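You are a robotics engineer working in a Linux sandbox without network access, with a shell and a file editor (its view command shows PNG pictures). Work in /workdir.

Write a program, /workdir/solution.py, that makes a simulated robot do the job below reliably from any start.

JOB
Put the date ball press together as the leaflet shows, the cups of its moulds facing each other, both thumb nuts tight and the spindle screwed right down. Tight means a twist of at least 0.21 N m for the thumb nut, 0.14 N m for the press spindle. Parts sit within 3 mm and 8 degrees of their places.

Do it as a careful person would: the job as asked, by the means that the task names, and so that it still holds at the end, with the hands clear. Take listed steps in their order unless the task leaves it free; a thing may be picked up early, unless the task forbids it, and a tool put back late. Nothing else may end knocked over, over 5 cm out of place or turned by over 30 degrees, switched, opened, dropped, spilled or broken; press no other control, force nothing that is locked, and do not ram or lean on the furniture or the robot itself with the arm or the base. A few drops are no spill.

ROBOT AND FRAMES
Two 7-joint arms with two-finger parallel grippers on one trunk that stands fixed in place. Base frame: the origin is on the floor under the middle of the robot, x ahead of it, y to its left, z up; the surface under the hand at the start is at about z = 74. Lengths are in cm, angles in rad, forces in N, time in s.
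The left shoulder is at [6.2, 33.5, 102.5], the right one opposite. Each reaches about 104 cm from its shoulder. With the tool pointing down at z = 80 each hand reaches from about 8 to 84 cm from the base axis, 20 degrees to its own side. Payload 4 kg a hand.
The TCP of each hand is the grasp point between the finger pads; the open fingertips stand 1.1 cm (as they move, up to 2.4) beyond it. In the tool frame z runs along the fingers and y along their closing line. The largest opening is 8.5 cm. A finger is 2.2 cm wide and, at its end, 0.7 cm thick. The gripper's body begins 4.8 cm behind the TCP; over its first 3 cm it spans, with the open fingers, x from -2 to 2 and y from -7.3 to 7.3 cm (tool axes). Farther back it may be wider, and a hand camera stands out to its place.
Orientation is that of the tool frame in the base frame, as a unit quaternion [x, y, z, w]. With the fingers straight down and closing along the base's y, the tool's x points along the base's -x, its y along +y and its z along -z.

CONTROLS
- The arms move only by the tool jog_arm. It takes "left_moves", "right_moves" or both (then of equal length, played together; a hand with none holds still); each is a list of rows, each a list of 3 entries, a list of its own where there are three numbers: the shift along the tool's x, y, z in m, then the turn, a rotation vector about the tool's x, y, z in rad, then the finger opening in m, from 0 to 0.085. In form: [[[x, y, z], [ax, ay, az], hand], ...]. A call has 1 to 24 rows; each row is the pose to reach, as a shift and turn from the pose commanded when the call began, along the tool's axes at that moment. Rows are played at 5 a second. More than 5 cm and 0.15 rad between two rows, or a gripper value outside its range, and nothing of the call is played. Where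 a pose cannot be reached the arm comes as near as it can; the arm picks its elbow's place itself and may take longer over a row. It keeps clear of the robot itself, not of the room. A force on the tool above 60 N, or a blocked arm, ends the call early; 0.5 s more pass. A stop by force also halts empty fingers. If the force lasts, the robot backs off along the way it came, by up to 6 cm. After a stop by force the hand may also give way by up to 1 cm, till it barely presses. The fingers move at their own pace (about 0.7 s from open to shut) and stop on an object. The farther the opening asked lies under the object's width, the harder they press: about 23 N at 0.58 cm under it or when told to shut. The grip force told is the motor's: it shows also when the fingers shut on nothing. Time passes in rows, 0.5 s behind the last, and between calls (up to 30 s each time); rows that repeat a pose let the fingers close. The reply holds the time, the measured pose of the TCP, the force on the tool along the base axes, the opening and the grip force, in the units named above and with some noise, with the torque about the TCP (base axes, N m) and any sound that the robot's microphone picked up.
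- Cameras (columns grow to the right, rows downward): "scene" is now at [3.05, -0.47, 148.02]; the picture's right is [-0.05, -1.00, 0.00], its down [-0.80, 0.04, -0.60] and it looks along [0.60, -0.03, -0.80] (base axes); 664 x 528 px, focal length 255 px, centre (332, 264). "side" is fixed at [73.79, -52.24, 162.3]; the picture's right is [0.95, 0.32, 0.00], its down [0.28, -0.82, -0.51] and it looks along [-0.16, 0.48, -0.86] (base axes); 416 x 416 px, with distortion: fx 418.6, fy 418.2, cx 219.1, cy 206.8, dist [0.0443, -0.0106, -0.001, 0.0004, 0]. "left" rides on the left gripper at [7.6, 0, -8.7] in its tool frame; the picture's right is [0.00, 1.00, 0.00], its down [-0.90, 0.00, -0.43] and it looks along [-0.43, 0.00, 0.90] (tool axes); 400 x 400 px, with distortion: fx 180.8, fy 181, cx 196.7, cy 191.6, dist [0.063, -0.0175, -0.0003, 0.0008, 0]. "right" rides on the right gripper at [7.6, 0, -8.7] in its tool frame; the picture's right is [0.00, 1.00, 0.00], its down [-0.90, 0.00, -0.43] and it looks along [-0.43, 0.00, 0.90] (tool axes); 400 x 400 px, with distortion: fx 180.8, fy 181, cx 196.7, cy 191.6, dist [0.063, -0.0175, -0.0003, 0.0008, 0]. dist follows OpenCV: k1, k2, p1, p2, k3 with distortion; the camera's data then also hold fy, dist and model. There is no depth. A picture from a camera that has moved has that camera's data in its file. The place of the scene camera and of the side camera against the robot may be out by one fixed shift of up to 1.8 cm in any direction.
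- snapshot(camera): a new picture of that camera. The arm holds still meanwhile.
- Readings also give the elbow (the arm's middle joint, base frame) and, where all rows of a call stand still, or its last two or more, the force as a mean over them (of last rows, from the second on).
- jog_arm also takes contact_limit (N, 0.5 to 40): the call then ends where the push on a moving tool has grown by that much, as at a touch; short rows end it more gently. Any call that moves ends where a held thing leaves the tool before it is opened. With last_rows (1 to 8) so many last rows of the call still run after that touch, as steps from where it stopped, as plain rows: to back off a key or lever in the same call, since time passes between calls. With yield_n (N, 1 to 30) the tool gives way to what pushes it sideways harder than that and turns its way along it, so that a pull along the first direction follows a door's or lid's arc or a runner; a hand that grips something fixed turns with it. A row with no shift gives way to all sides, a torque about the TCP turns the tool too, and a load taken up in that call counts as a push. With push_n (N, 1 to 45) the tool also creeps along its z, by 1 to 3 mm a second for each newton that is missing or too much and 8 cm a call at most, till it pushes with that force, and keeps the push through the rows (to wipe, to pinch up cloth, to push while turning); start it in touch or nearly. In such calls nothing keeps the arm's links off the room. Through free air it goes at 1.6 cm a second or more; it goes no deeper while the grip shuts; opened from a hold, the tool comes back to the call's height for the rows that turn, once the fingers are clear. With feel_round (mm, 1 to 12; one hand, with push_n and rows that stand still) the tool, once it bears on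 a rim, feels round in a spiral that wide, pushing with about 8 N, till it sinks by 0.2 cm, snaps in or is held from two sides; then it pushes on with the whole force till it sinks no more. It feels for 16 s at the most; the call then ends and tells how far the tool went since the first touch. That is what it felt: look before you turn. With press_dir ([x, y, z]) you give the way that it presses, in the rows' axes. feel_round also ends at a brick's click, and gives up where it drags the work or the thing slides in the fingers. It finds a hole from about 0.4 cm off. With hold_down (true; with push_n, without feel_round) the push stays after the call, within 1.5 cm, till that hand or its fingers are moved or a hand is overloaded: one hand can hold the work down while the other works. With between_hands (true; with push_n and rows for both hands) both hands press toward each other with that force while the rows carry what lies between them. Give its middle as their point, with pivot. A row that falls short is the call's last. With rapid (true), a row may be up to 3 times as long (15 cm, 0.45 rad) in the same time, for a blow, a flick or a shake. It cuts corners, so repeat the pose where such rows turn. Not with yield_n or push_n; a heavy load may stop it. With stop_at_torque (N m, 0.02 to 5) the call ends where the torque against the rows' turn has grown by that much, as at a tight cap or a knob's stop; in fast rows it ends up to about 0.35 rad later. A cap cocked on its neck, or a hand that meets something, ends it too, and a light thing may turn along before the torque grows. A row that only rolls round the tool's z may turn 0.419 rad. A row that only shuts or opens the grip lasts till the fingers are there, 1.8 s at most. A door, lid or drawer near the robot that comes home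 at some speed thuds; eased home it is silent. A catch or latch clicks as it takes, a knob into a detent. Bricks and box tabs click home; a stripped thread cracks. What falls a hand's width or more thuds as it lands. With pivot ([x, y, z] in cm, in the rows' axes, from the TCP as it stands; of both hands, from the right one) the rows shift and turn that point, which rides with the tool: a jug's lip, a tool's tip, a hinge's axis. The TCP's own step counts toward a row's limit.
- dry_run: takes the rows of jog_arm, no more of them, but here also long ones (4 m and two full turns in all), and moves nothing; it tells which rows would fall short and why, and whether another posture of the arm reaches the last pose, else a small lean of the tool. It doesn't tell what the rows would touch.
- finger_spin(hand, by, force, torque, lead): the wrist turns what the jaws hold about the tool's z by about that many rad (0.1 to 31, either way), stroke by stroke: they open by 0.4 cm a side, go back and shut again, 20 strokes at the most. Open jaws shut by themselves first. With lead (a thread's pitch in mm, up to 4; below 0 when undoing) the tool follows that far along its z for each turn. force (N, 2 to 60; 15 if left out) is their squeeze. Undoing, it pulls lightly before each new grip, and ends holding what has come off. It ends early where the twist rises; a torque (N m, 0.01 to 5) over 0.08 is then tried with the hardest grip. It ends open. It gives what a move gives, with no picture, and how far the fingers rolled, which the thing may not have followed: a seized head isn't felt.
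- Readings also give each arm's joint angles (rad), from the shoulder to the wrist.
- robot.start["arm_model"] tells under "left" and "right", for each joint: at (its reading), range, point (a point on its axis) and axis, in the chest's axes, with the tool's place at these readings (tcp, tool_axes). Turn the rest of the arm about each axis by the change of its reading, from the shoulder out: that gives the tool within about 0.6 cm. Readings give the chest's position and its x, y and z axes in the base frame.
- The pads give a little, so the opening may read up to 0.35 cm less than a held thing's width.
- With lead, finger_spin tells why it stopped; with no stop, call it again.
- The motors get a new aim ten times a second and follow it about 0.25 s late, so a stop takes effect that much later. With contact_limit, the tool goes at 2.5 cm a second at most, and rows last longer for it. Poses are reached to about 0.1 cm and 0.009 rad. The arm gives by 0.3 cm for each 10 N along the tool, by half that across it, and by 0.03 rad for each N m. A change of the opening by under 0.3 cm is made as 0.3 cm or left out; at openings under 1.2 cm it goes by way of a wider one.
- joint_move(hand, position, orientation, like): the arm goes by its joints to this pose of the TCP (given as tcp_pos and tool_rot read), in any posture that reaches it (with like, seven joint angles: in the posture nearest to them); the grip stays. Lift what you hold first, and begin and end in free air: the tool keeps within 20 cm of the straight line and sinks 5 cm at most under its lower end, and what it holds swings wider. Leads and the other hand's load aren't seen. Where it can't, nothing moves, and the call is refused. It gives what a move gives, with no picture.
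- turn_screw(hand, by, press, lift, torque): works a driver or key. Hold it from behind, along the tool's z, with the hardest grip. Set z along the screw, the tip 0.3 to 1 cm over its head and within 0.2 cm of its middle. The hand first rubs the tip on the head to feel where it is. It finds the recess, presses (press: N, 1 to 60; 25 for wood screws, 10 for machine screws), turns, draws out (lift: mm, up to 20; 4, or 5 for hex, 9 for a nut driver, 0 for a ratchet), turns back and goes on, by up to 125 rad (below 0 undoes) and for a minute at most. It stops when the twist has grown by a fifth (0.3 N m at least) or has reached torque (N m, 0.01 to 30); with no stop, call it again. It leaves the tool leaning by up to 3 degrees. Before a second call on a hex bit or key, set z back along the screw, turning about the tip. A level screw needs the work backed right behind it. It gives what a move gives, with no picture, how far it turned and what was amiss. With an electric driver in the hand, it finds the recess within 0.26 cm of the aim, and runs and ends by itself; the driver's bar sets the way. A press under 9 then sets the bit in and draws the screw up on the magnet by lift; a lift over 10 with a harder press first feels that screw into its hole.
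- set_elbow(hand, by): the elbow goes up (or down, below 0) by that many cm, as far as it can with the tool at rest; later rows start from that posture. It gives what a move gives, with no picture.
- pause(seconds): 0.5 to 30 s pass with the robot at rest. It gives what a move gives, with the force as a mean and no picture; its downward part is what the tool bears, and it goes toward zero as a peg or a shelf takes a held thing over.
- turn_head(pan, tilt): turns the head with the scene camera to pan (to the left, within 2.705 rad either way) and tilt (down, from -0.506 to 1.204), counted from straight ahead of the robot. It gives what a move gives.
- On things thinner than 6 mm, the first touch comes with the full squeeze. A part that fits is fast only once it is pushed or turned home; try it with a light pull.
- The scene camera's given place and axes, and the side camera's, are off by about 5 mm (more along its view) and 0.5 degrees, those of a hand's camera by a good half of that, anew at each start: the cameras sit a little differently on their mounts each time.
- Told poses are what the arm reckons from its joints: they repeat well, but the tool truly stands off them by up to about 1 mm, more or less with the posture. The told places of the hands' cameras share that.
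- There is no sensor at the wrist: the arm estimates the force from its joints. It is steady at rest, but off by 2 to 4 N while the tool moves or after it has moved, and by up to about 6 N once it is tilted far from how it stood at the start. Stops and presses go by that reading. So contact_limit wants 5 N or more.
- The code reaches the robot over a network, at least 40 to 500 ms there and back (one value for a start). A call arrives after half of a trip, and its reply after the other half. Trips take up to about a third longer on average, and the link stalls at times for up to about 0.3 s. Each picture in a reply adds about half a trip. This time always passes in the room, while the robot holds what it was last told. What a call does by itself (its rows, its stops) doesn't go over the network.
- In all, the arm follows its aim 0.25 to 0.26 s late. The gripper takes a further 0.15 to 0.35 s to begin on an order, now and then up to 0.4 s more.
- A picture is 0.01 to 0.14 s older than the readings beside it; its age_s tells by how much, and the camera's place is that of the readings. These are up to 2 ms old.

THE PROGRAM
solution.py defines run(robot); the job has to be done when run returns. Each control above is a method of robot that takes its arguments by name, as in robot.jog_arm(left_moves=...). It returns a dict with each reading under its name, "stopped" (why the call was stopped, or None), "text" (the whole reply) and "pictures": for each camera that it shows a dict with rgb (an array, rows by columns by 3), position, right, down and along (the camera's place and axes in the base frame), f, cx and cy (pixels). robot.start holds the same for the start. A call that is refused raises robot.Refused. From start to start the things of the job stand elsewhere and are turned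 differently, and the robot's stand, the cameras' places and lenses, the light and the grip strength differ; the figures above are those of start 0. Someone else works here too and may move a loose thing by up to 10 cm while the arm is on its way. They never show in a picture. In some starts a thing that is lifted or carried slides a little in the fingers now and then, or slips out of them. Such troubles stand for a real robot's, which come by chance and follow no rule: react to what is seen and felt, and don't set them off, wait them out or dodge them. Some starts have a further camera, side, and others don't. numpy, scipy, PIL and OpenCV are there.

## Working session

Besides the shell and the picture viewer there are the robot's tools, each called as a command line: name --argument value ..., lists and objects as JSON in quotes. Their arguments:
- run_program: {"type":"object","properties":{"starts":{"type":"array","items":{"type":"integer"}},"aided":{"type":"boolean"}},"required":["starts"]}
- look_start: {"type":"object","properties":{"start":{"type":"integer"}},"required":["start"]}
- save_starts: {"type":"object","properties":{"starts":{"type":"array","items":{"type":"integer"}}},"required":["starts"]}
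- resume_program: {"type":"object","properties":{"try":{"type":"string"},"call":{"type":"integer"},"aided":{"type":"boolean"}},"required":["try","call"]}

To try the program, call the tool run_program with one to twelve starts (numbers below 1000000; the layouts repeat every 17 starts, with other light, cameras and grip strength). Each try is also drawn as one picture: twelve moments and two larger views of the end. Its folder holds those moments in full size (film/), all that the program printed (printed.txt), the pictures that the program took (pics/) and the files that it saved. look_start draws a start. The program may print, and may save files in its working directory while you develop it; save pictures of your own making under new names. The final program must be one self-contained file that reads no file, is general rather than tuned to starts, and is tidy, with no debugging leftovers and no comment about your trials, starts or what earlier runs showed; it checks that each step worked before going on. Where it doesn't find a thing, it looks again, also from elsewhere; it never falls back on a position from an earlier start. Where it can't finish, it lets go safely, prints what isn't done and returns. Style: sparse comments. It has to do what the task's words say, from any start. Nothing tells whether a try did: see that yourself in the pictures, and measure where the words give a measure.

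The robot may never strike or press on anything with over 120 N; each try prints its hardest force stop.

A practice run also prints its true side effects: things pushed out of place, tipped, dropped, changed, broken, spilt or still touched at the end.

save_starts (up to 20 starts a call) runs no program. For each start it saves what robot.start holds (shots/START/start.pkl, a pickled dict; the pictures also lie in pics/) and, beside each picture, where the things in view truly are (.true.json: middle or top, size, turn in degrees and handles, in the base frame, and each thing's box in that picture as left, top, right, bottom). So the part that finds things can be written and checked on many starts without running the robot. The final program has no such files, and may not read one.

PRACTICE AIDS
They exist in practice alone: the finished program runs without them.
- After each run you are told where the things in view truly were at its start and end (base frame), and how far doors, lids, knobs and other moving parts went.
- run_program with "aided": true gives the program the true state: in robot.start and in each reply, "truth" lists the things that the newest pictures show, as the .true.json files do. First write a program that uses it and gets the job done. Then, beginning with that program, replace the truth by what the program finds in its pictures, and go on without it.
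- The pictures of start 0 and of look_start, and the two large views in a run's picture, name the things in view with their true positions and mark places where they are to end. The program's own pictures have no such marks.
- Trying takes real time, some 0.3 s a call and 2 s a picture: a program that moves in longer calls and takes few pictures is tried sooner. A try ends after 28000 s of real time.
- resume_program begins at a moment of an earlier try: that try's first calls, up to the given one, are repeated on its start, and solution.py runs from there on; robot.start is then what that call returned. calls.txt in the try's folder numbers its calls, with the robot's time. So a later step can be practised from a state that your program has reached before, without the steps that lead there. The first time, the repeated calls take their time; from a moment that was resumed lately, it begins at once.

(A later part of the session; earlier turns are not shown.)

```bash
cd /workdir; ls -la . dev dev/src; wc -l dev/src/*
```

```text
.:
total 56
drwxr-xr-x  8 agent agent  4096 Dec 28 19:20 .
drwxr-xr-x 22 root  root   4096 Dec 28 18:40 ..
drwxr-xr-x  3 agent agent  4096 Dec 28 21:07 dev
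drwxr-xr-x  2 agent agent  4096 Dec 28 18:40 pics
drwxr-xr-x 35 agent agent  4096 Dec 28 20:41 runs
drwxr-xr-x 19 agent agent  4096 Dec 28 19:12 shots
-rw-r--r--  1 agent agent 14103 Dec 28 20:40 solution.py
drwxr-xr-x  3 agent agent  4096 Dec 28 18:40 start0
drwxr-xr-x  2 agent agent  4096 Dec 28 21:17 tmp

dev:
total 144
drwxr-xr-x 3 agent agent 4096 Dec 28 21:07 .
drwxr-xr-x 8 agent agent 4096 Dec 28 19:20 ..
-rw-r--r-- 1 agent agent 1626 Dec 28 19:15 base0.py
-rw-r--r-- 1 agent agent 2281 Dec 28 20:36 base1.py
-rw-r--r-- 1 agent agent 1573 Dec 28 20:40 base2.py
-rw-r--r-- 1 agent agent 1885 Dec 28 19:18 cam0.py
-rw-r--r-- 1 agent agent  871 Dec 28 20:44 data.py
-rw-r--r-- 1 agent agent 1259 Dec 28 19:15 e1.py
-rw-r--r-- 1 agent agent 1433 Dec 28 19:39 e10.py
-rw-r--r-- 1 agent agent  451 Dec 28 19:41 e11.py
-rw-r--r-- 1 agent agent  798 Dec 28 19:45 e12.py
-rw-r--r-- 1 agent agent 1450 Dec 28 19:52 e13.py
-rw-r--r-- 1 agent agent 1635 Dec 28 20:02 e14.py
-rw-r--r-- 1 agent agent  844 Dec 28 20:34 e15.py
-rw-r--r-- 1 agent agent 1280 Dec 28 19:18 e2.py
-rw-r--r-- 1 agent agent 1046 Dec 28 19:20 e3.py
-rw-r--r-- 1 agent agent 1009 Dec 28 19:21 e4.py
-rw-r--r-- 1 agent agent 1163 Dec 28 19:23 e5.py
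-rw-r--r-- 1 agent agent 1526 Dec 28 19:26 e6.py
-rw-r--r-- 1 agent agent 1811 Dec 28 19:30 e7.py
-rw-r--r-- 1 agent agent 1479 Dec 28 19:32 e8.py
-rw-r--r-- 1 agent agent 1434 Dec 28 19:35 e9.py
-rw-r--r-- 1 agent agent 4021 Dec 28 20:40 g1.py
-rw-r--r-- 1 agent agent 4012 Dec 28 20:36 kin.py
-rw-r--r-- 1 agent agent 1739 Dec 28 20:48 lib.py
-rw-r--r-- 1 agent agent  765 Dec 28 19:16 mont.py
drwxr-xr-x 2 agent agent 4096 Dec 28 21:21 src
-rw-r--r-- 1 agent agent  846 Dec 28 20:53 t0.py
-rw-r--r-- 1 agent agent  656 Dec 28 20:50 t1.py
-rw-r--r-- 1 agent agent 1852 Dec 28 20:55 t2.py
-rw-r--r-- 1 agent agent 2424 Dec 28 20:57 t3.py
-rw-r--r-- 1 agent agent  920 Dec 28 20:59 t4.py
-rw-r--r-- 1 agent agent 1309 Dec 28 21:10 t5.py
-rw-r--r-- 1 agent agent 1701 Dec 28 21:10 t6.py
-rw-r--r-- 1 agent agent 2882 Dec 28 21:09 t7.py
-rw-r--r-- 1 agent agent  744 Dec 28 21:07 t8.py

dev/src:
total 64
drwxr-xr-x 2 agent agent  4096 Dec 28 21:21 .
drwxr-xr-x 3 agent agent  4096 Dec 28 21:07 ..
-rw-r--r-- 1 agent agent  2699 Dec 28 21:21 a_geom.py
-rw-r--r-- 1 agent agent 10055 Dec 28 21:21 b_shapes.py
-rw-r--r-- 1 agent agent 16057 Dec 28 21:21 c_vision.py
-rw-r--r-- 1 agent agent  8162 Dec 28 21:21 d_scene.py
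-rw-r--r-- 1 agent agent 13143 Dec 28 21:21 e_arm.py
  104 dev/src/a_geom.py
  214 dev/src/b_shapes.py
  321 dev/src/c_vision.py
  160 dev/src/d_scene.py
  283 dev/src/e_arm.py
 1082 total
```

```bash
cd /workdir; cat dev/src/a_geom.py dev/src/b_shapes.py
```

```text
"""Assembles the date ball press. Lengths are in cm, in the base frame unless named otherwise."""
from functools import cached_property, lru_cache

import cv2
import numpy as np
from scipy import ndimage
from scipy.linalg import block_diag
from scipy.spatial.transform import Rotation

X, Y, UP = np.eye(3)
TABLE = 74.0
rad = np.radians


class Trouble(Exception):
    """A step went wrong; it may be tried again."""


# ---------------------------------------------------------------- geometry

def unit(v):
    v = np.asarray(v, float)
    return v / np.maximum(np.linalg.norm(v, axis=-1, keepdims=True), 1e-12)


def turn(w):
    return Rotation.from_rotvec(w).as_matrix()


def turn_between(a, b):
    axis = np.cross(a, b)
    if np.linalg.norm(axis) < 1e-9:
        axis = np.cross(a, X if abs(a[0]) < 0.9 else Y)
    return turn(unit(axis) * angle(a, b))


def ramp(value, zero, one):
    return np.clip((value - zero) / (one - zero), 0, 1)


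def steps(first, last, spacing):
    """The middles of equal pieces of an interval."""
    n = max(1, round(abs(last - first) / spacing))
    return first + (np.arange(n) + 0.5) * (last - first) / n


def grid(*ranges):
    return np.stack(np.meshgrid(*ranges, indexing="ij"), -1).reshape(-1, len(ranges)).astype(float)


def angle(a, b):
    return float(np.arccos(np.clip(unit(a) @ unit(b), -1, 1)))


def heading(yaw):
    return np.array([np.cos(yaw), np.sin(yaw), 0.0])


def pointing_down(yaw, pitch=0.0):
    """Tool axes; the camera looks along the yaw, and a positive pitch raises it."""
    return turn(yaw * UP) @ np.diag([-1.0, 1.0, -1.0]) @ turn(pitch * Y)


class Pose:
    def __init__(self, p=(0, 0, 0), R=np.eye(3)):
        self.p, self.R = np.array(p, float), np.array(R, float)

    def __call__(self, points):
        return np.asarray(points, float) @ self.R.T + self.p

    def __matmul__(self, other):
        return Pose(self(other.p), self.R @ other.R)

    def __add__(self, shift):
        return Pose(self.p + shift, self.R)

    @property
    def inverse(self):
        return Pose(-self.R.T @ self.p, self.R.T)

    @property
    def axis(self):
        return self.R[:, 2]

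    @property
    def yaw(self):
        return float(np.arctan2(self.R[1, 0], self.R[0, 0]))

    @property
    def tilt(self):
        return angle(self.axis, UP)

    def nudged(self, step):
        return Pose(self.p + step[:3], turn(step[3:]) @ self.R)

    def step_to(self, other):
        return np.r_[other.p - self.p, Rotation.from_matrix(other.R @ self.R.T).as_rotvec()]

    def distance(self, other):
        return float(np.linalg.norm(other.p - self.p))


def level(x, y, z, yaw=0.0):
    return Pose([x, y, z], turn(yaw * UP))


# ---------------------------------------------------------------- shapes

# A solid is a row: middle (3), axes (9), half sizes (3), and 1 for a cylinder about its z or 0 for a box.
def solid(middle, size, is_round=False, R=np.eye(3)):
    return np.r_[middle, np.ravel(R), np.asarray(size) / 2, is_round][None]


def moved(solids, pose):
    axes = (pose.R @ solids[:, 3:12].reshape(-1, 3, 3)).reshape(-1, 9)
    return np.c_[pose(solids[:, :3]), axes, solids[:, 12:]]


def grown(solids, by):
    return solids + np.r_[np.zeros(12), by, by, by, 0]


def corners(solids):
    box = grid([-1, 0, 1], [-1, 0, 1], [-1, 1])
    disc = np.c_[unit(box[:, :2]), box[:, 2]]
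    local = np.where(solids[:, 15, None, None] > 0, disc, box) * solids[:, None, 12:15]
    return (local @ solids[:, 3:12].reshape(-1, 3, 3).transpose(0, 2, 1) + solids[:, None, :3]).reshape(-1, 3)


def within(points, solids):
    """The points in the frame of each solid: solids by points by 3."""
    return (points[None] - solids[:, None, :3]) @ solids[:, 3:12].reshape(-1, 3, 3)


def distances(points, solids):
    """Signed distance from each point to the nearest solid."""
    local, is_round = within(points, solids), solids[:, 15] > 0
    out = np.abs(local) - solids[:, None, 12:15]
    out[is_round, :, 0] = np.hypot(local[is_round, :, 0], local[is_round, :, 1]) - solids[is_round, 12:13]
    out[is_round, :, 1] = -1e3
    return (np.linalg.norm(np.maximum(out, 0), axis=2) + np.minimum(out.max(2), 0)).min(0, initial=1e3)


def hidden(points, eye, solids):
    """Which points lie behind a solid, seen from the eye."""
    start, half, is_round = within(eye[None], solids), solids[:, None, 12:15], solids[:, 15] > 0
    ray = within(points, solids) - start + 1e-9
    near, far = (-np.sign(ray) * half - start) / ray, (np.sign(ray) * half - start) / ray
    near, far = near.max(2), far.min(2)
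    s, d = start[is_round, :, :2], ray[is_round, :, :2]
    a, b = (d * d).sum(2), (s * d).sum(2)
    root = np.sqrt(np.maximum(b * b - a * ((s * s).sum(2) - half[is_round, :, 0] ** 2), 0))
    near[is_round] = np.maximum(near[is_round], (-b - root) / a)
    far[is_round] = np.minimum(far[is_round], (-b + root) / a)
    return (np.maximum(near, 0) < np.minimum(far, 1)).any(0)


COLOURS = GREY, BRASS, ORANGE, GREEN, WOOD, BLACK, SPECK = range(7)


class Shape:
    """Solids, edge points (place, tangent, outward, radius of a rounded edge, weight) and coloured skin points."""

    def __init__(self, spacing=0.5, coiled=False):
        self.spacing, self.coiled = spacing, coiled
        self.solids, self.cores = np.zeros((0, 16)), np.zeros((0, 16))
        self.edges, self.skin = np.zeros((0, 11)), np.zeros((0, 4))

    def _edge(self, points, tangents, weight, outward=(0, 0, 0), radius=0.0):
        rows = np.zeros((len(points), 11))
        rows[:, :3], rows[:, 3:6], rows[:, 6:] = points, unit(tangents), [*outward, radius, weight]
        self.edges = np.vstack([self.edges, rows])

    def _body(self, body, skin, colour, shrink=0.06):
        self.solids, self.cores = np.vstack([self.solids, body]), np.vstack([self.cores, grown(body, -shrink)])
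        if colour is not None:
            self.skin = np.vstack([self.skin, np.c_[skin, np.full(len(skin), colour)]])
        return self

    def line(self, a, b, weight=1.0, outward=(0, 0, 0), radius=0.0):
        a, b = np.array(a, float), np.array(b, float)
        along = steps(0, 1, self.spacing / np.linalg.norm(b - a))
        for r in {radius, -radius}:
            self._edge(a + along[:, None] * (b - a), b - a, weight, outward, r)
        return self

    def ring(self, x, z, diameter, weight=1.0, y=0.0, lobes=0.0):
        t = steps(0, 2 * np.pi, min(2 * min(self.spacing, 0.5) / diameter, 0.4))
        r = diameter / 2 + lobes * (np.cos(6 * t) - 1)
        points = np.c_[x + r * np.cos(t), y + r * np.sin(t), np.full(len(t), z)]
        self._edge(points, np.roll(points, -1, 0) - np.roll(points, 1, 0), weight)
        return self

    def box(self, length, width, low, high, colour, rounding=0.0, under=0.3):
        middle, size, skin = np.array([0, 0, (low + high) / 2]), np.array([length, width, high - low]), []
        for k, axis in enumerate(np.eye(3)):
            for corner in grid(*[[0] if i == k else [-1, 1] for i in range(3)]):
                ends = [middle + (corner + end * axis) * (size / 2 - rounding) for end in (-1, 1)]
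                self.line(*ends, 1.0 if corner[2] > 0 else under, unit(corner) * (rounding > 0), rounding)
            skin.append(middle + grid(*[[-s / 2, s / 2] if i == k else steps(-s / 2, s / 2, 2.5 * self.spacing)
                                        for i, s in enumerate(size)]))
        return self._body(solid(middle, size), np.vstack(skin), colour, 0.06 + rounding / 3)

    def cylinder(self, x, low, high, diameter, colour, top=1.0, side=1.0, bottom=1.0, y=0.0, lobes=0.0):
        r = diameter / 2 - lobes
        self.ring(x, high, diameter, top, y, lobes).ring(x, low, diameter, bottom, y, lobes)
        self.line([x, y, low], [x, y, high], side, radius=r)
        t, z = grid(steps(0, 2 * np.pi, 0.8), np.r_[low, steps(low, high, 1.2), high]).T
        reach = np.where((z == low) | (z == high), 0.68 * r, r - lobes)
        body = solid([x, y, (low + high) / 2], [2 * r, 2 * r, high - low], True)
        return self._body(body, np.c_[x + reach * np.cos(t), y + reach * np.sin(t), z], colour, 0.06 + lobes)

    def add(self, other, pose):
        e = other.edges
        edges = np.c_[pose(e[:, :3]), e[:, 3:6] @ pose.R.T, e[:, 6:9] @ pose.R.T, e[:, 9:]]
        self.edges = np.vstack([self.edges, edges])
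        self.skin = np.vstack([self.skin, np.c_[pose(other.skin[:, :3]), other.skin[:, 3]]])
        self.solids = np.vstack([self.solids, moved(other.solids, pose)])
        self.cores = np.vstack([self.cores, moved(other.cores, pose)])
        return self

    def depth(self, R):
        """How far the shape reaches below its origin when turned by R."""
        return float(-(np.vstack([self.edges[:, :3], corners(self.solids)]) @ R[2]).min())


POST, STUD_TOP, SHOULDER, PLATE = 7.8, 12.3, 9.8, 1.8


def base_shape():
    shape = Shape(0.7).box(22, 10, 0, PLATE, GREEN, rounding=0.3, under=1.0)
    for x in (-POST, POST):
        shape.cylinder(x, PLATE, SHOULDER, 1.2, None, top=0.3, side=0.2, bottom=0.0)
        shape.cylinder(x, SHOULDER, STUD_TOP, 0.8, None, top=0.6, side=0.6, bottom=0.0)
    return shape


def plate_shape(width, thickness, hole, colour, cups=0):
    """A mould or the bar; cups is the side (1 top, -1 underside) that has them."""
    shape = Shape(0.7).box(18.8, width, -thickness / 2, thickness / 2, colour)
    for x, side in grid([-POST, POST], [-1, 1]):
        shape.ring(x, side * thickness / 2, hole)
    for x in (-4, 0, 4) if cups else ():
        shape.ring(x, cups * thickness / 2, 3.4)
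    return shape


def spring_shape():
    shape = Shape(0.3, coiled=True).cylinder(0, -1.2, 1.2, 1.75, SPECK, top=0.6, side=0.3, bottom=0.6)
    for z in steps(-1.1, 1.1, 0.25):
        shape.ring(0, z, 1.75)
    return shape.ring(0, 1.2, 1.25, 0.6).ring(0, -1.2, 1.25, 0.6)


def nut_shape():
    shape = Shape(0.35).cylinder(0, -0.5, 0.5, 2.8, BRASS, side=0.7, bottom=0.7)
    return shape.cylinder(0, -1.0, -0.5, 1.6, BRASS, top=0.2).ring(0, 0.5, 0.85, 0.7).ring(0, -1.0, 0.85, 0.7)


def spindle_shape():
    shape = Shape(0.45).cylinder(0, -0.7, 0.7, 4.6, BLACK, top=0.8, side=0.5, bottom=0.8, lobes=0.16)
    shape.cylinder(0, -1.3, -0.7, 1.9, BLACK, top=0.0, side=0.5, bottom=0.5)
    return shape.cylinder(0, -5.9, -1.3, 1.0, GREY, top=0.0, side=1.5)


def peg_board_shape():
    shape = Shape(1.2).box(25, 17, 0, 1, WOOD).add(HOLDER, level(-7.5, 0, 0))
    for y in (-4, 4):
        shape.cylinder(8, 1, 2.2, 0.9, None, top=0.3, side=0.0, bottom=0.0, y=y)
    return shape


def leaflet_shape():
    sheet = Shape(1.5).box(29.7, 42, -0.4, 0, GREY, under=0.0)
    return Shape().add(sheet, Pose([7.1, 0, 13.3], turn(-rad(62) * Y)))


HOLDER = Shape(0.35).cylinder(0, 1, 3.2, 3.1, WOOD, top=0.7, side=0.3, bottom=0.2).ring(0, 3.2, 1.2, 2.0)
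SHAPES = {
    "leaflet": leaflet_shape(),
    "mould board": Shape(1.2).box(25, 22, 0, 1, WOOD),
    "peg board": peg_board_shape(),
    "holder": HOLDER,
    "base": base_shape(),
    "lower mould": plate_shape(5, 2.2, 1.33, GREY, cups=1),
    "upper mould": plate_shape(5, 2.2, 1.33, ORANGE, cups=-1).cylinder(0, 1.1, 1.4, 2.4, GREY, side=0, bottom=0),
    "bar": plate_shape(3, 1.2, 0.9, GREY).cylinder(0, 0.6, 1.6, 2.4, BRASS, side=0.5, bottom=0.3).ring(0, 1.6, 1.15, 0.5),
    "spindle": spindle_shape(),
    "nut": nut_shape(),
    "spring": spring_shape(),
}


def tip_length(gap):
    return -3.25 + np.sqrt(5.7 ** 2 - (gap / 2 - 0.52) ** 2)


@lru_cache(maxsize=64)
def hand_solids(gap):
    """In the tool frame: twelve solids of the fingers and palm, then the body, camera and wrist."""
    inner, tip = gap / 2, tip_length(gap)
    rows = []
    for side in (-1, 1):
        for depth, y0, y1, z0, z1 in ((2.2, inner, inner + 0.75, tip - 0.8, tip),
                                      (2.2, inner, inner + 1.3, tip - 3.8, tip - 0.8),
                                      (2.6, inner + 0.3, inner + 2.0, tip - 5.0, tip - 3.6),
                                      (2.6, inner + 1.0, inner + 3.0, tip - 9.0, tip - 4.3)):
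            rows.append(solid([0, side * (y0 + y1) / 2, (z0 + z1) / 2], [depth, y1 - y0, z1 - z0]))
        a, b = np.array([0, side * 1.3, -7.5]), np.array([0, side * (inner + 0.7), tip - 4.4])
        rows.append(solid((a + b) / 2, [3.9, 1.3, np.linalg.norm(b - a)], R=turn_between(UP, b - a)))
    rows += [solid([0, 0, -6.3], [1.8, 4.4, 3]),
             solid([0, 0, -7.7], [4, 8.6, 4.6]),
             solid([0, 0, -12.5], [7.6, 7.6, 9], True),
             solid([-4.5, 0, -10.15], [2.2, 3.5, 4.5]),
             solid([3, 0, -15], [9, 9, 4]),
             solid([0, 0, -27], [9.4, 9.4, 20], True),
             solid([7.97, 0, -9.9], [2.3, 2.3, 3.1], R=turn(-0.46 * Y))]
    return np.vstack(rows)
```

```bash
cd /workdir; cat dev/src/c_vision.py
```

```text
# ---------------------------------------------------------------- vision

class Camera:
    """A hand camera; its mount is the correction to the told pose."""

    def __init__(self):
        self.mount = Pose()


class Sight:
    """What an eye sees of a shape."""

    def outline(self, shape, pose, cover):
        """The visible edge points of a shape, their pixels, their normals in the picture and their weights."""
        edges = shape.edges[shape.edges[:, 10] > 0]
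        points, tangents, outward = pose(edges[:, :3]), edges[:, 3:6] @ pose.R.T, edges[:, 6:9] @ pose.R.T
        limb = unit(np.cross(tangents, points - self.eye.p)) * np.sign(edges[:, 9:10])
        points = points + limb * np.abs(edges[:, 9:10])
        keep = (limb * outward).sum(1) >= 0.7 * np.linalg.norm(outward, axis=1)
        keep[keep] = self.shows(points[keep], np.vstack([moved(shape.cores, pose), cover]))
        points, uv = points[keep], self.project(points[keep])
        along = (self.project(points + 0.05 * tangents[keep]) - uv) / 0.05
        weights = edges[keep, 10] * np.minimum(np.linalg.norm(along, axis=1) / self.scale(pose.p), 1)
        return points, uv, unit(along[:, ::-1] * [1, -1]), weights

    def patches(self, shape, pose, cover):
        """The pixels and colours of the visible skin points of a shape."""
        points = pose(shape.skin[:, :3])
        keep = self.shows(points, np.vstack([moved(shape.cores, pose), cover]))
        return self.project(points[keep]), shape.skin[keep, 3].astype(int)


class View(Sight):
    """One picture of a hand camera, with the pose of the hand that took it."""

    def __init__(self, picture, camera, tool, gap):
        self.rgb, self.camera, self.tool = np.asarray(picture["rgb"], np.uint8), camera, tool
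        axes = np.array([picture["right"], picture["down"], picture["along"]], float).T
        self.told = Pose(picture["position"], Rotation.from_matrix(axes).as_matrix())
        self.focal = np.array([picture["f"], picture.get("fy", picture["f"])], float)
        self.centre = np.array([picture["cx"], picture["cy"]], float)
        self.distortion = np.array(picture.get("dist", np.zeros(5)), float)
        self.size = np.array(self.rgb.shape[1::-1])
        self.hand = moved(grown(hand_solids(round(gap, 1))[:12], 0.15), tool)

    @property
    def eye(self):
        return self.told @ self.camera.mount

    def project(self, points):
        local = self.eye.inverse(points)
        depth = np.maximum(local[..., 2], 0.55 * np.hypot(local[..., 0], local[..., 1]) + 1e-6)
        x, y = local[..., 0] / depth, local[..., 1] / depth
        k1, k2, p1, p2, k3 = self.distortion
        r = x * x + y * y
        gain = 1 + r * (k1 + r * (k2 + r * k3))
        bent = [x * gain + 2 * p1 * x * y + p2 * (r + 2 * x * x), y * gain + p1 * (r + 2 * y * y) + 2 * p2 * x * y]
        return np.stack(bent, -1) * self.focal + self.centre

    def slopes(self, points):
        """Pixels per cm of motion: points by 2 by 3."""
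        return (self.project(points[:, None] + 0.01 * np.eye(3)) - self.project(points)[:, None]).transpose(0, 2, 1) * 100

    def scale(self, point):
        return self.focal[0] / max(self.eye.inverse(point)[2], 5.0)

    def shows(self, points, cover):
        uv = self.project(points)
        seen = ((uv > 4) & (uv < self.size - 5)).all(1)
        seen[seen] = ~hidden(points[seen], self.eye.p, np.vstack([cover, self.hand]))
        return seen

    def mask(self, solids):
        """1 where neither the solids nor the hand are in the picture."""
        mask = np.ones(self.rgb.shape[:2], np.float32)
        for row in np.vstack([solids, self.hand]):
            cv2.fillConvexPoly(mask, cv2.convexHull(self.project(corners(row[None])).astype(np.int32)), 0)
        return mask

    @cached_property
    def smooth(self):
        return blurred(self.rgb.astype(np.float32), 0.7)

    @cached_property
    def tones(self):
        """Log brightness and two log colour ratios, all against the grey of the table."""
        red, green, blue = np.log(self.smooth + 4).transpose(2, 0, 1)
        tones = np.dstack([(red + green + blue) / 3, red - green, green - blue])
        grey = (np.hypot(tones[..., 1], tones[..., 2]) < 0.25) & (tones[..., 0] > 4.1)
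        return tones - (np.median(tones[grey], axis=0) if grey.mean() > 0.05 else np.float32([4.9, 0, 0]))

    @cached_property
    def colours(self):
        light, red, yellow = self.tones.transpose(2, 0, 1)
        grey = ramp(np.hypot(red, yellow), 0.36, 0.2)
        cm = self.focal[0] / (self.eye.p[2] - TABLE)
        edges = edge_directions(self.tones, 1.5)
        tangle = blurred(np.linalg.norm(edges, axis=2), 0.7 * cm) - np.linalg.norm(blurred(edges, 0.7 * cm), axis=2)
        maps = [grey,
                ramp(yellow - red, 0.28, 0.5) * ramp(red, -0.1, 0.05),
                ramp(red, 0.32, 0.48) * ramp(yellow - red, 0.45, 0.25),
                ramp(red, -0.06, -0.18),
                ramp(red + yellow, 0.22, 0.4) * ramp(np.abs(red - 0.19), 0.24, 0.15),
                grey * ramp(light, -0.25, -0.65),
                ramp(tangle * blurred(ramp(np.hypot(red, yellow), 0.42, 0.25), 0.4 * cm), 0.05, 0.3)]
        return (np.array(maps) * 255).astype(np.uint8)

    @cached_property
    def edge_field(self):
        return blurred(edge_directions(self.tones), 1.2)

    @cached_property
    def coil_field(self):
        light = np.log(self.rgb.astype(np.float32) + 4).mean(2)
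        return blurred(edge_directions(np.dstack([2 * (light - blurred(light, 1.2)), 0 * light])), 1.2)

    def seek(self, uv, normals, reach):
        """Offset along each normal to the likeliest edge within reach (pixels), and how clear that edge is."""
        offsets = np.arange(-np.ceil(reach) - 1.5, np.ceil(reach) + 1.6, 0.5)
        across, along = normals[:, None, None], (normals[:, ::-1] * [1, -1])[:, None, None]
        at = uv[:, None, None] + offsets[:, None] * across + np.array([-1.0, 0, 1])[:, None, None] * along
        strips = sample(self.smooth, at.reshape(len(uv), -1, 2)).reshape(len(uv), 3, -1, 3).mean(1)
        change = strips[:, 2:] - strips[:, :-2]
        change = np.linalg.norm(2 * change - change.mean(2, keepdims=True), axis=2) / np.sqrt(3)
        inner, offsets = change[:, 1:-1], offsets[2:-2]
        contrast = inner / (strips[:, 2:-2].mean(2) + 25)
        peaks = (inner >= change[:, :-2]) & (inner > change[:, 2:])
        best = (peaks * np.sqrt(np.minimum(contrast, 0.15)) * np.exp(-(offsets / reach) ** 2)).argmax(1)
        rows = np.arange(len(uv))
        before, top, after = (change[rows, best + k] for k in range(3))
        fraction = np.clip((before - after) / np.minimum(2 * (before - 2 * top + after), -1e-6), -1, 1)
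        return offsets[best] + fraction / 2, peaks[rows, best] * ramp(contrast[rows, best], 0.012, 0.05)

    def pixel_index(self, uv):
        u, v = np.clip(np.rint(uv), 0, self.size - 1).astype(int).transpose(-1, *range(uv.ndim - 1))
        return v, u


def sample(image, uv):
    return cv2.remap(image, uv.astype(np.float32), None, cv2.INTER_LINEAR, borderMode=cv2.BORDER_REPLICATE)


def blurred(image, sigma):
    return cv2.GaussianBlur(image, (0, 0), sigma)


def doubled(normals):
    return np.c_[normals[:, 0] ** 2 - normals[:, 1] ** 2, 2 * normals[:, 0] * normals[:, 1]]


def thinned(uv, weights):
    """Weights by which edge points that fall together count once."""
    return weights / np.exp(-((uv[:, None] - uv) ** 2).sum(2) / 3.4).sum(1)


def edge_directions(tones, grain=0.0):
    """Edge direction as a doubled angle, so that both polarities agree; its length saturates with contrast."""
    gx, gy = (cv2.Sobel(tones, cv2.CV_32F, *order) / 8 for order in ((1, 0), (0, 1)))
    field = np.dstack([(gx * gx - gy * gy).sum(2), 2 * (gx * gy).sum(2)])
    strength = np.sqrt((gx * gx + gy * gy).sum(2, keepdims=True))
    excess = np.maximum(strength - grain * np.median(strength), 0)
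    return field / (strength ** 2 + 1e-9) * excess / (excess + 0.06)


def trust(spread, axes=np.eye(3)):
    """The weight of a prior pose that may be off by these shifts along the axes and turns about them."""
    both = np.kron(np.eye(2), axes)
    return both @ np.diag(np.asarray(spread, float) ** -2) @ both.T


NOTHING = np.zeros((0, 16))
FREE = trust([3, 3, 3, 0.6, 0.6, 0.6])
LEVEL = trust([3, 3, 0.02, 0.001, 0.001, 0.6])


def edge_equations(view, shape, pose, cover, reach):
    """Points, gradients, residuals and weights that pull a shape's outline onto the picture's edges."""
    points, uv, normals, weights = view.outline(shape, pose, cover)
    if not len(points):
        return points, points, weights, weights
    pixels = max(reach * view.scale(pose.p), 1.5)
    offsets, clear = view.seek(uv, normals, pixels)
    gradients = (normals[:, :, None] * view.slopes(points)).sum(1)
    return points, gradients, offsets, weights * clear / (1 + (2.5 * offsets / pixels) ** 2)


def refine(shape, pose, views, cover, stiffness):
    """Fits a shape's edges to the views, held near the given pose by the stiffness."""
    prior = pose
    for reach in (0.6, 0.45, 0.3, 0.3, 0.2, 0.2):
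        H, b = stiffness, stiffness @ pose.step_to(prior)
        for view in views:
            points, gradients, offsets, weights = edge_equations(view, shape, pose, cover, reach)
            J = np.c_[gradients, np.cross(points - pose.p, gradients)]
            H, b = H + J.T @ (J * weights[:, None]), b + J.T @ (weights * offsets)
        pose = pose.nudged(np.linalg.solve(H, b))
    return pose


def agreement(shape, pose, views, cover):
    """From 0 to 1, how well edges and colours bear a pose out."""
    edges, total, colours = 0.0, 0.0, []
    for view in views:
        _, uv, normals, weights = view.outline(shape, pose, cover)
        if len(uv):
            weights, (offsets, clear) = thinned(uv, weights), view.seek(uv, normals, 2.0)
            aligned = ramp((view.edge_field[view.pixel_index(uv)] * doubled(normals)).sum(1), -0.05, 0.1)
            edges += weights @ (clear * aligned * np.exp(-(offsets / 1.3) ** 2))
            total += weights.sum()
        uv, kinds = view.patches(shape, pose, cover)
        colours += list(view.colours[(kinds, *view.pixel_index(uv))] / 255)
    return edges / max(total, 12) * float(ramp(np.mean(colours), 0.1, 0.8)) if colours else 0.0


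def sweep(shape, pose, shifts, views, cover):
    """The best of many shifts of a pose, with a rough score."""
    edges, colours, total, count = np.zeros(len(shifts)), np.zeros(len(shifts)), 1e-6, 1e-6
    for view in views:
        moves = (view.project(pose.p + shifts) - view.project(pose.p))[:, None]
        _, uv, normals, weights = view.outline(shape, pose, cover)
        weights, field = thinned(uv, weights), view.coil_field if shape.coiled else view.edge_field
        edges += (field[view.pixel_index(uv + moves)] * doubled(normals)).sum(2) @ weights
        uv, kinds = view.patches(shape, pose, cover)
        colours += view.colours[(kinds, *view.pixel_index(uv + moves))].sum(1) / 255
        total, count = total + weights.sum(), count + len(uv)
    scores = edges / max(total, 12) * colours / count
    return scores.max(), pose + shifts[scores.argmax()]


def settle(shape, guesses, shifts, views, cover, stiffness, tried=5):
    """Searches round each guess and refines the most promising; gives (agreement, pose) pairs, best first."""
    rough = sorted((sweep(shape, guess, shifts, views, cover) for guess in guesses), key=lambda r: -r[0])
    if shape.coiled:
        fine = [sweep(shape, pose, shifts / 5, views, cover) for _, pose in rough[:tried]]
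        return sorted(((min(2.5 * score, 1.0), pose) for score, pose in fine), key=lambda r: -r[0])
    poses = [refine(shape, pose, views, cover, stiffness) for _, pose in rough[:tried]]
    return sorted(((agreement(shape, pose, views, cover), pose) for pose in poses), key=lambda r: -r[0])


def calibrate(shape, pose, views, cover):
    """Fits the mount of the views' camera together with the pose of the level shape that they show."""
    camera, prior = views[0].camera, pose
    stiffness = block_diag(LEVEL / 9, trust([0.2, 0.2, 0.2, 0.004, 0.004, 0.004]))
    for reach in (0.8, 0.8, 0.6, 0.5, 0.4, 0.3, 0.2, 0.2, 0.15, 0.15):
        H, b = stiffness, stiffness @ np.r_[pose.step_to(prior), camera.mount.step_to(Pose())]
        for view in views:
            points, gradients, offsets, weights = edge_equations(view, shape, pose, cover, reach)
            J = np.c_[gradients, np.cross(points - pose.p, gradients),
                      -gradients @ view.told.R, -np.cross(points - view.eye.p, gradients) @ view.told.R]
            H, b = H + J.T @ (J * weights[:, None]) / 4, b + J.T @ (weights * offsets) / 4
        step = np.linalg.solve(H, b)
        pose, camera.mount = pose.nudged(step[:6]), camera.mount.nudged(step[6:])
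    return pose


class Overhead(Sight):
    CELL = 0.25
    eye = Pose([0, 0, 1000])

    def project(self, points):
        return points[..., :2] / self.CELL

    def scale(self, point):
        return 1 / self.CELL

    def shows(self, points, cover):
        return ~hidden(points, self.eye.p, cover)


class Plan(Overhead):
    """Edges and colours of several views, laid onto a level plane."""

    def __init__(self, views, region, height, cover):
        self.corner = np.array(region[0], float)
        nx, ny = np.ceil((np.array(region[1]) - self.corner) / (4 * self.CELL)).astype(int)
        points = np.c_[self.corner + (4 * grid(range(ny), range(nx))[:, ::-1] + 1.5) * self.CELL, np.full(nx * ny, height)]
        self.edges, self.colours, total = 0, 0, 1e-9
        for view in views:
            ray = view.eye.p - points
            weight = (unit(ray)[:, 2] ** 2 * 25 / np.linalg.norm(ray, axis=1)) ** 3
            coarse = np.c_[view.project(points), weight].reshape(ny, nx, 3).astype(np.float32)
            fine = cv2.resize(coarse, None, fx=4, fy=4)
            uv = fine[..., :2]
            weight = (fine[..., 2] * ((uv > 3) & (uv < view.size - 4)).all(2) * sample(view.mask(cover), uv))[..., None]
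            self.edges = self.edges + weight * edge_directions(sample(view.tones, uv))
            self.colours = self.colours + weight * np.dstack([sample(c, uv) for c in view.colours])
            total = total + weight
        self.edges = blurred(self.edges / total, 1.0)
        self.colours /= 255 * total

    @staticmethod
    def gather(image, uv, weights):
        half = int(np.abs(uv).max()) + 1
        kernel = np.zeros((2 * half + 1,) * 2, np.float32)
        np.add.at(kernel, tuple(np.rint(uv[:, ::-1] + half).astype(int).T), weights)
        return cv2.filter2D(image, -1, kernel, borderType=cv2.BORDER_CONSTANT)

    def match(self, shape, R):
        """For each cell, how much it looks like the shape in this attitude."""
        _, uv, normals, weights = self.outline(shape, Pose(R=R), NOTHING)
        kernels = doubled(normals).T * weights / weights.sum()
        score = np.maximum(sum(self.gather(self.edges[..., k], uv, kernels[k]) for k in range(2)), 0)
        uv, kinds = self.patches(shape, Pose(R=R), NOTHING)
        for kind in set(kinds):
            chosen = uv[kinds == kind]
            share = self.gather(self.colours[..., kind], chosen, 1 / len(chosen))
            score *= (0.03 + np.maximum(share, 0)) ** (1 / len(set(kinds)))
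        return score

    def peaks(self, shape, attitudes, count):
        """The likeliest places of a shape: score, (x, y) and attitude."""
        best, which = np.zeros(self.edges.shape[:2], np.float32), np.zeros(self.edges.shape[:2], int)
        for k, R in enumerate(attitudes):
            score = self.match(shape, R)
            which[score > best] = k
            best = np.maximum(best, score)
        cells = np.argwhere((best == ndimage.maximum_filter(best, 13)) & (best > 0.01))
        cells = sorted(map(tuple, cells), key=lambda cell: -best[cell])[:count]
        return [(best[cell], self.corner + np.array(cell[::-1]) * self.CELL, attitudes[which[cell]]) for cell in cells]
```

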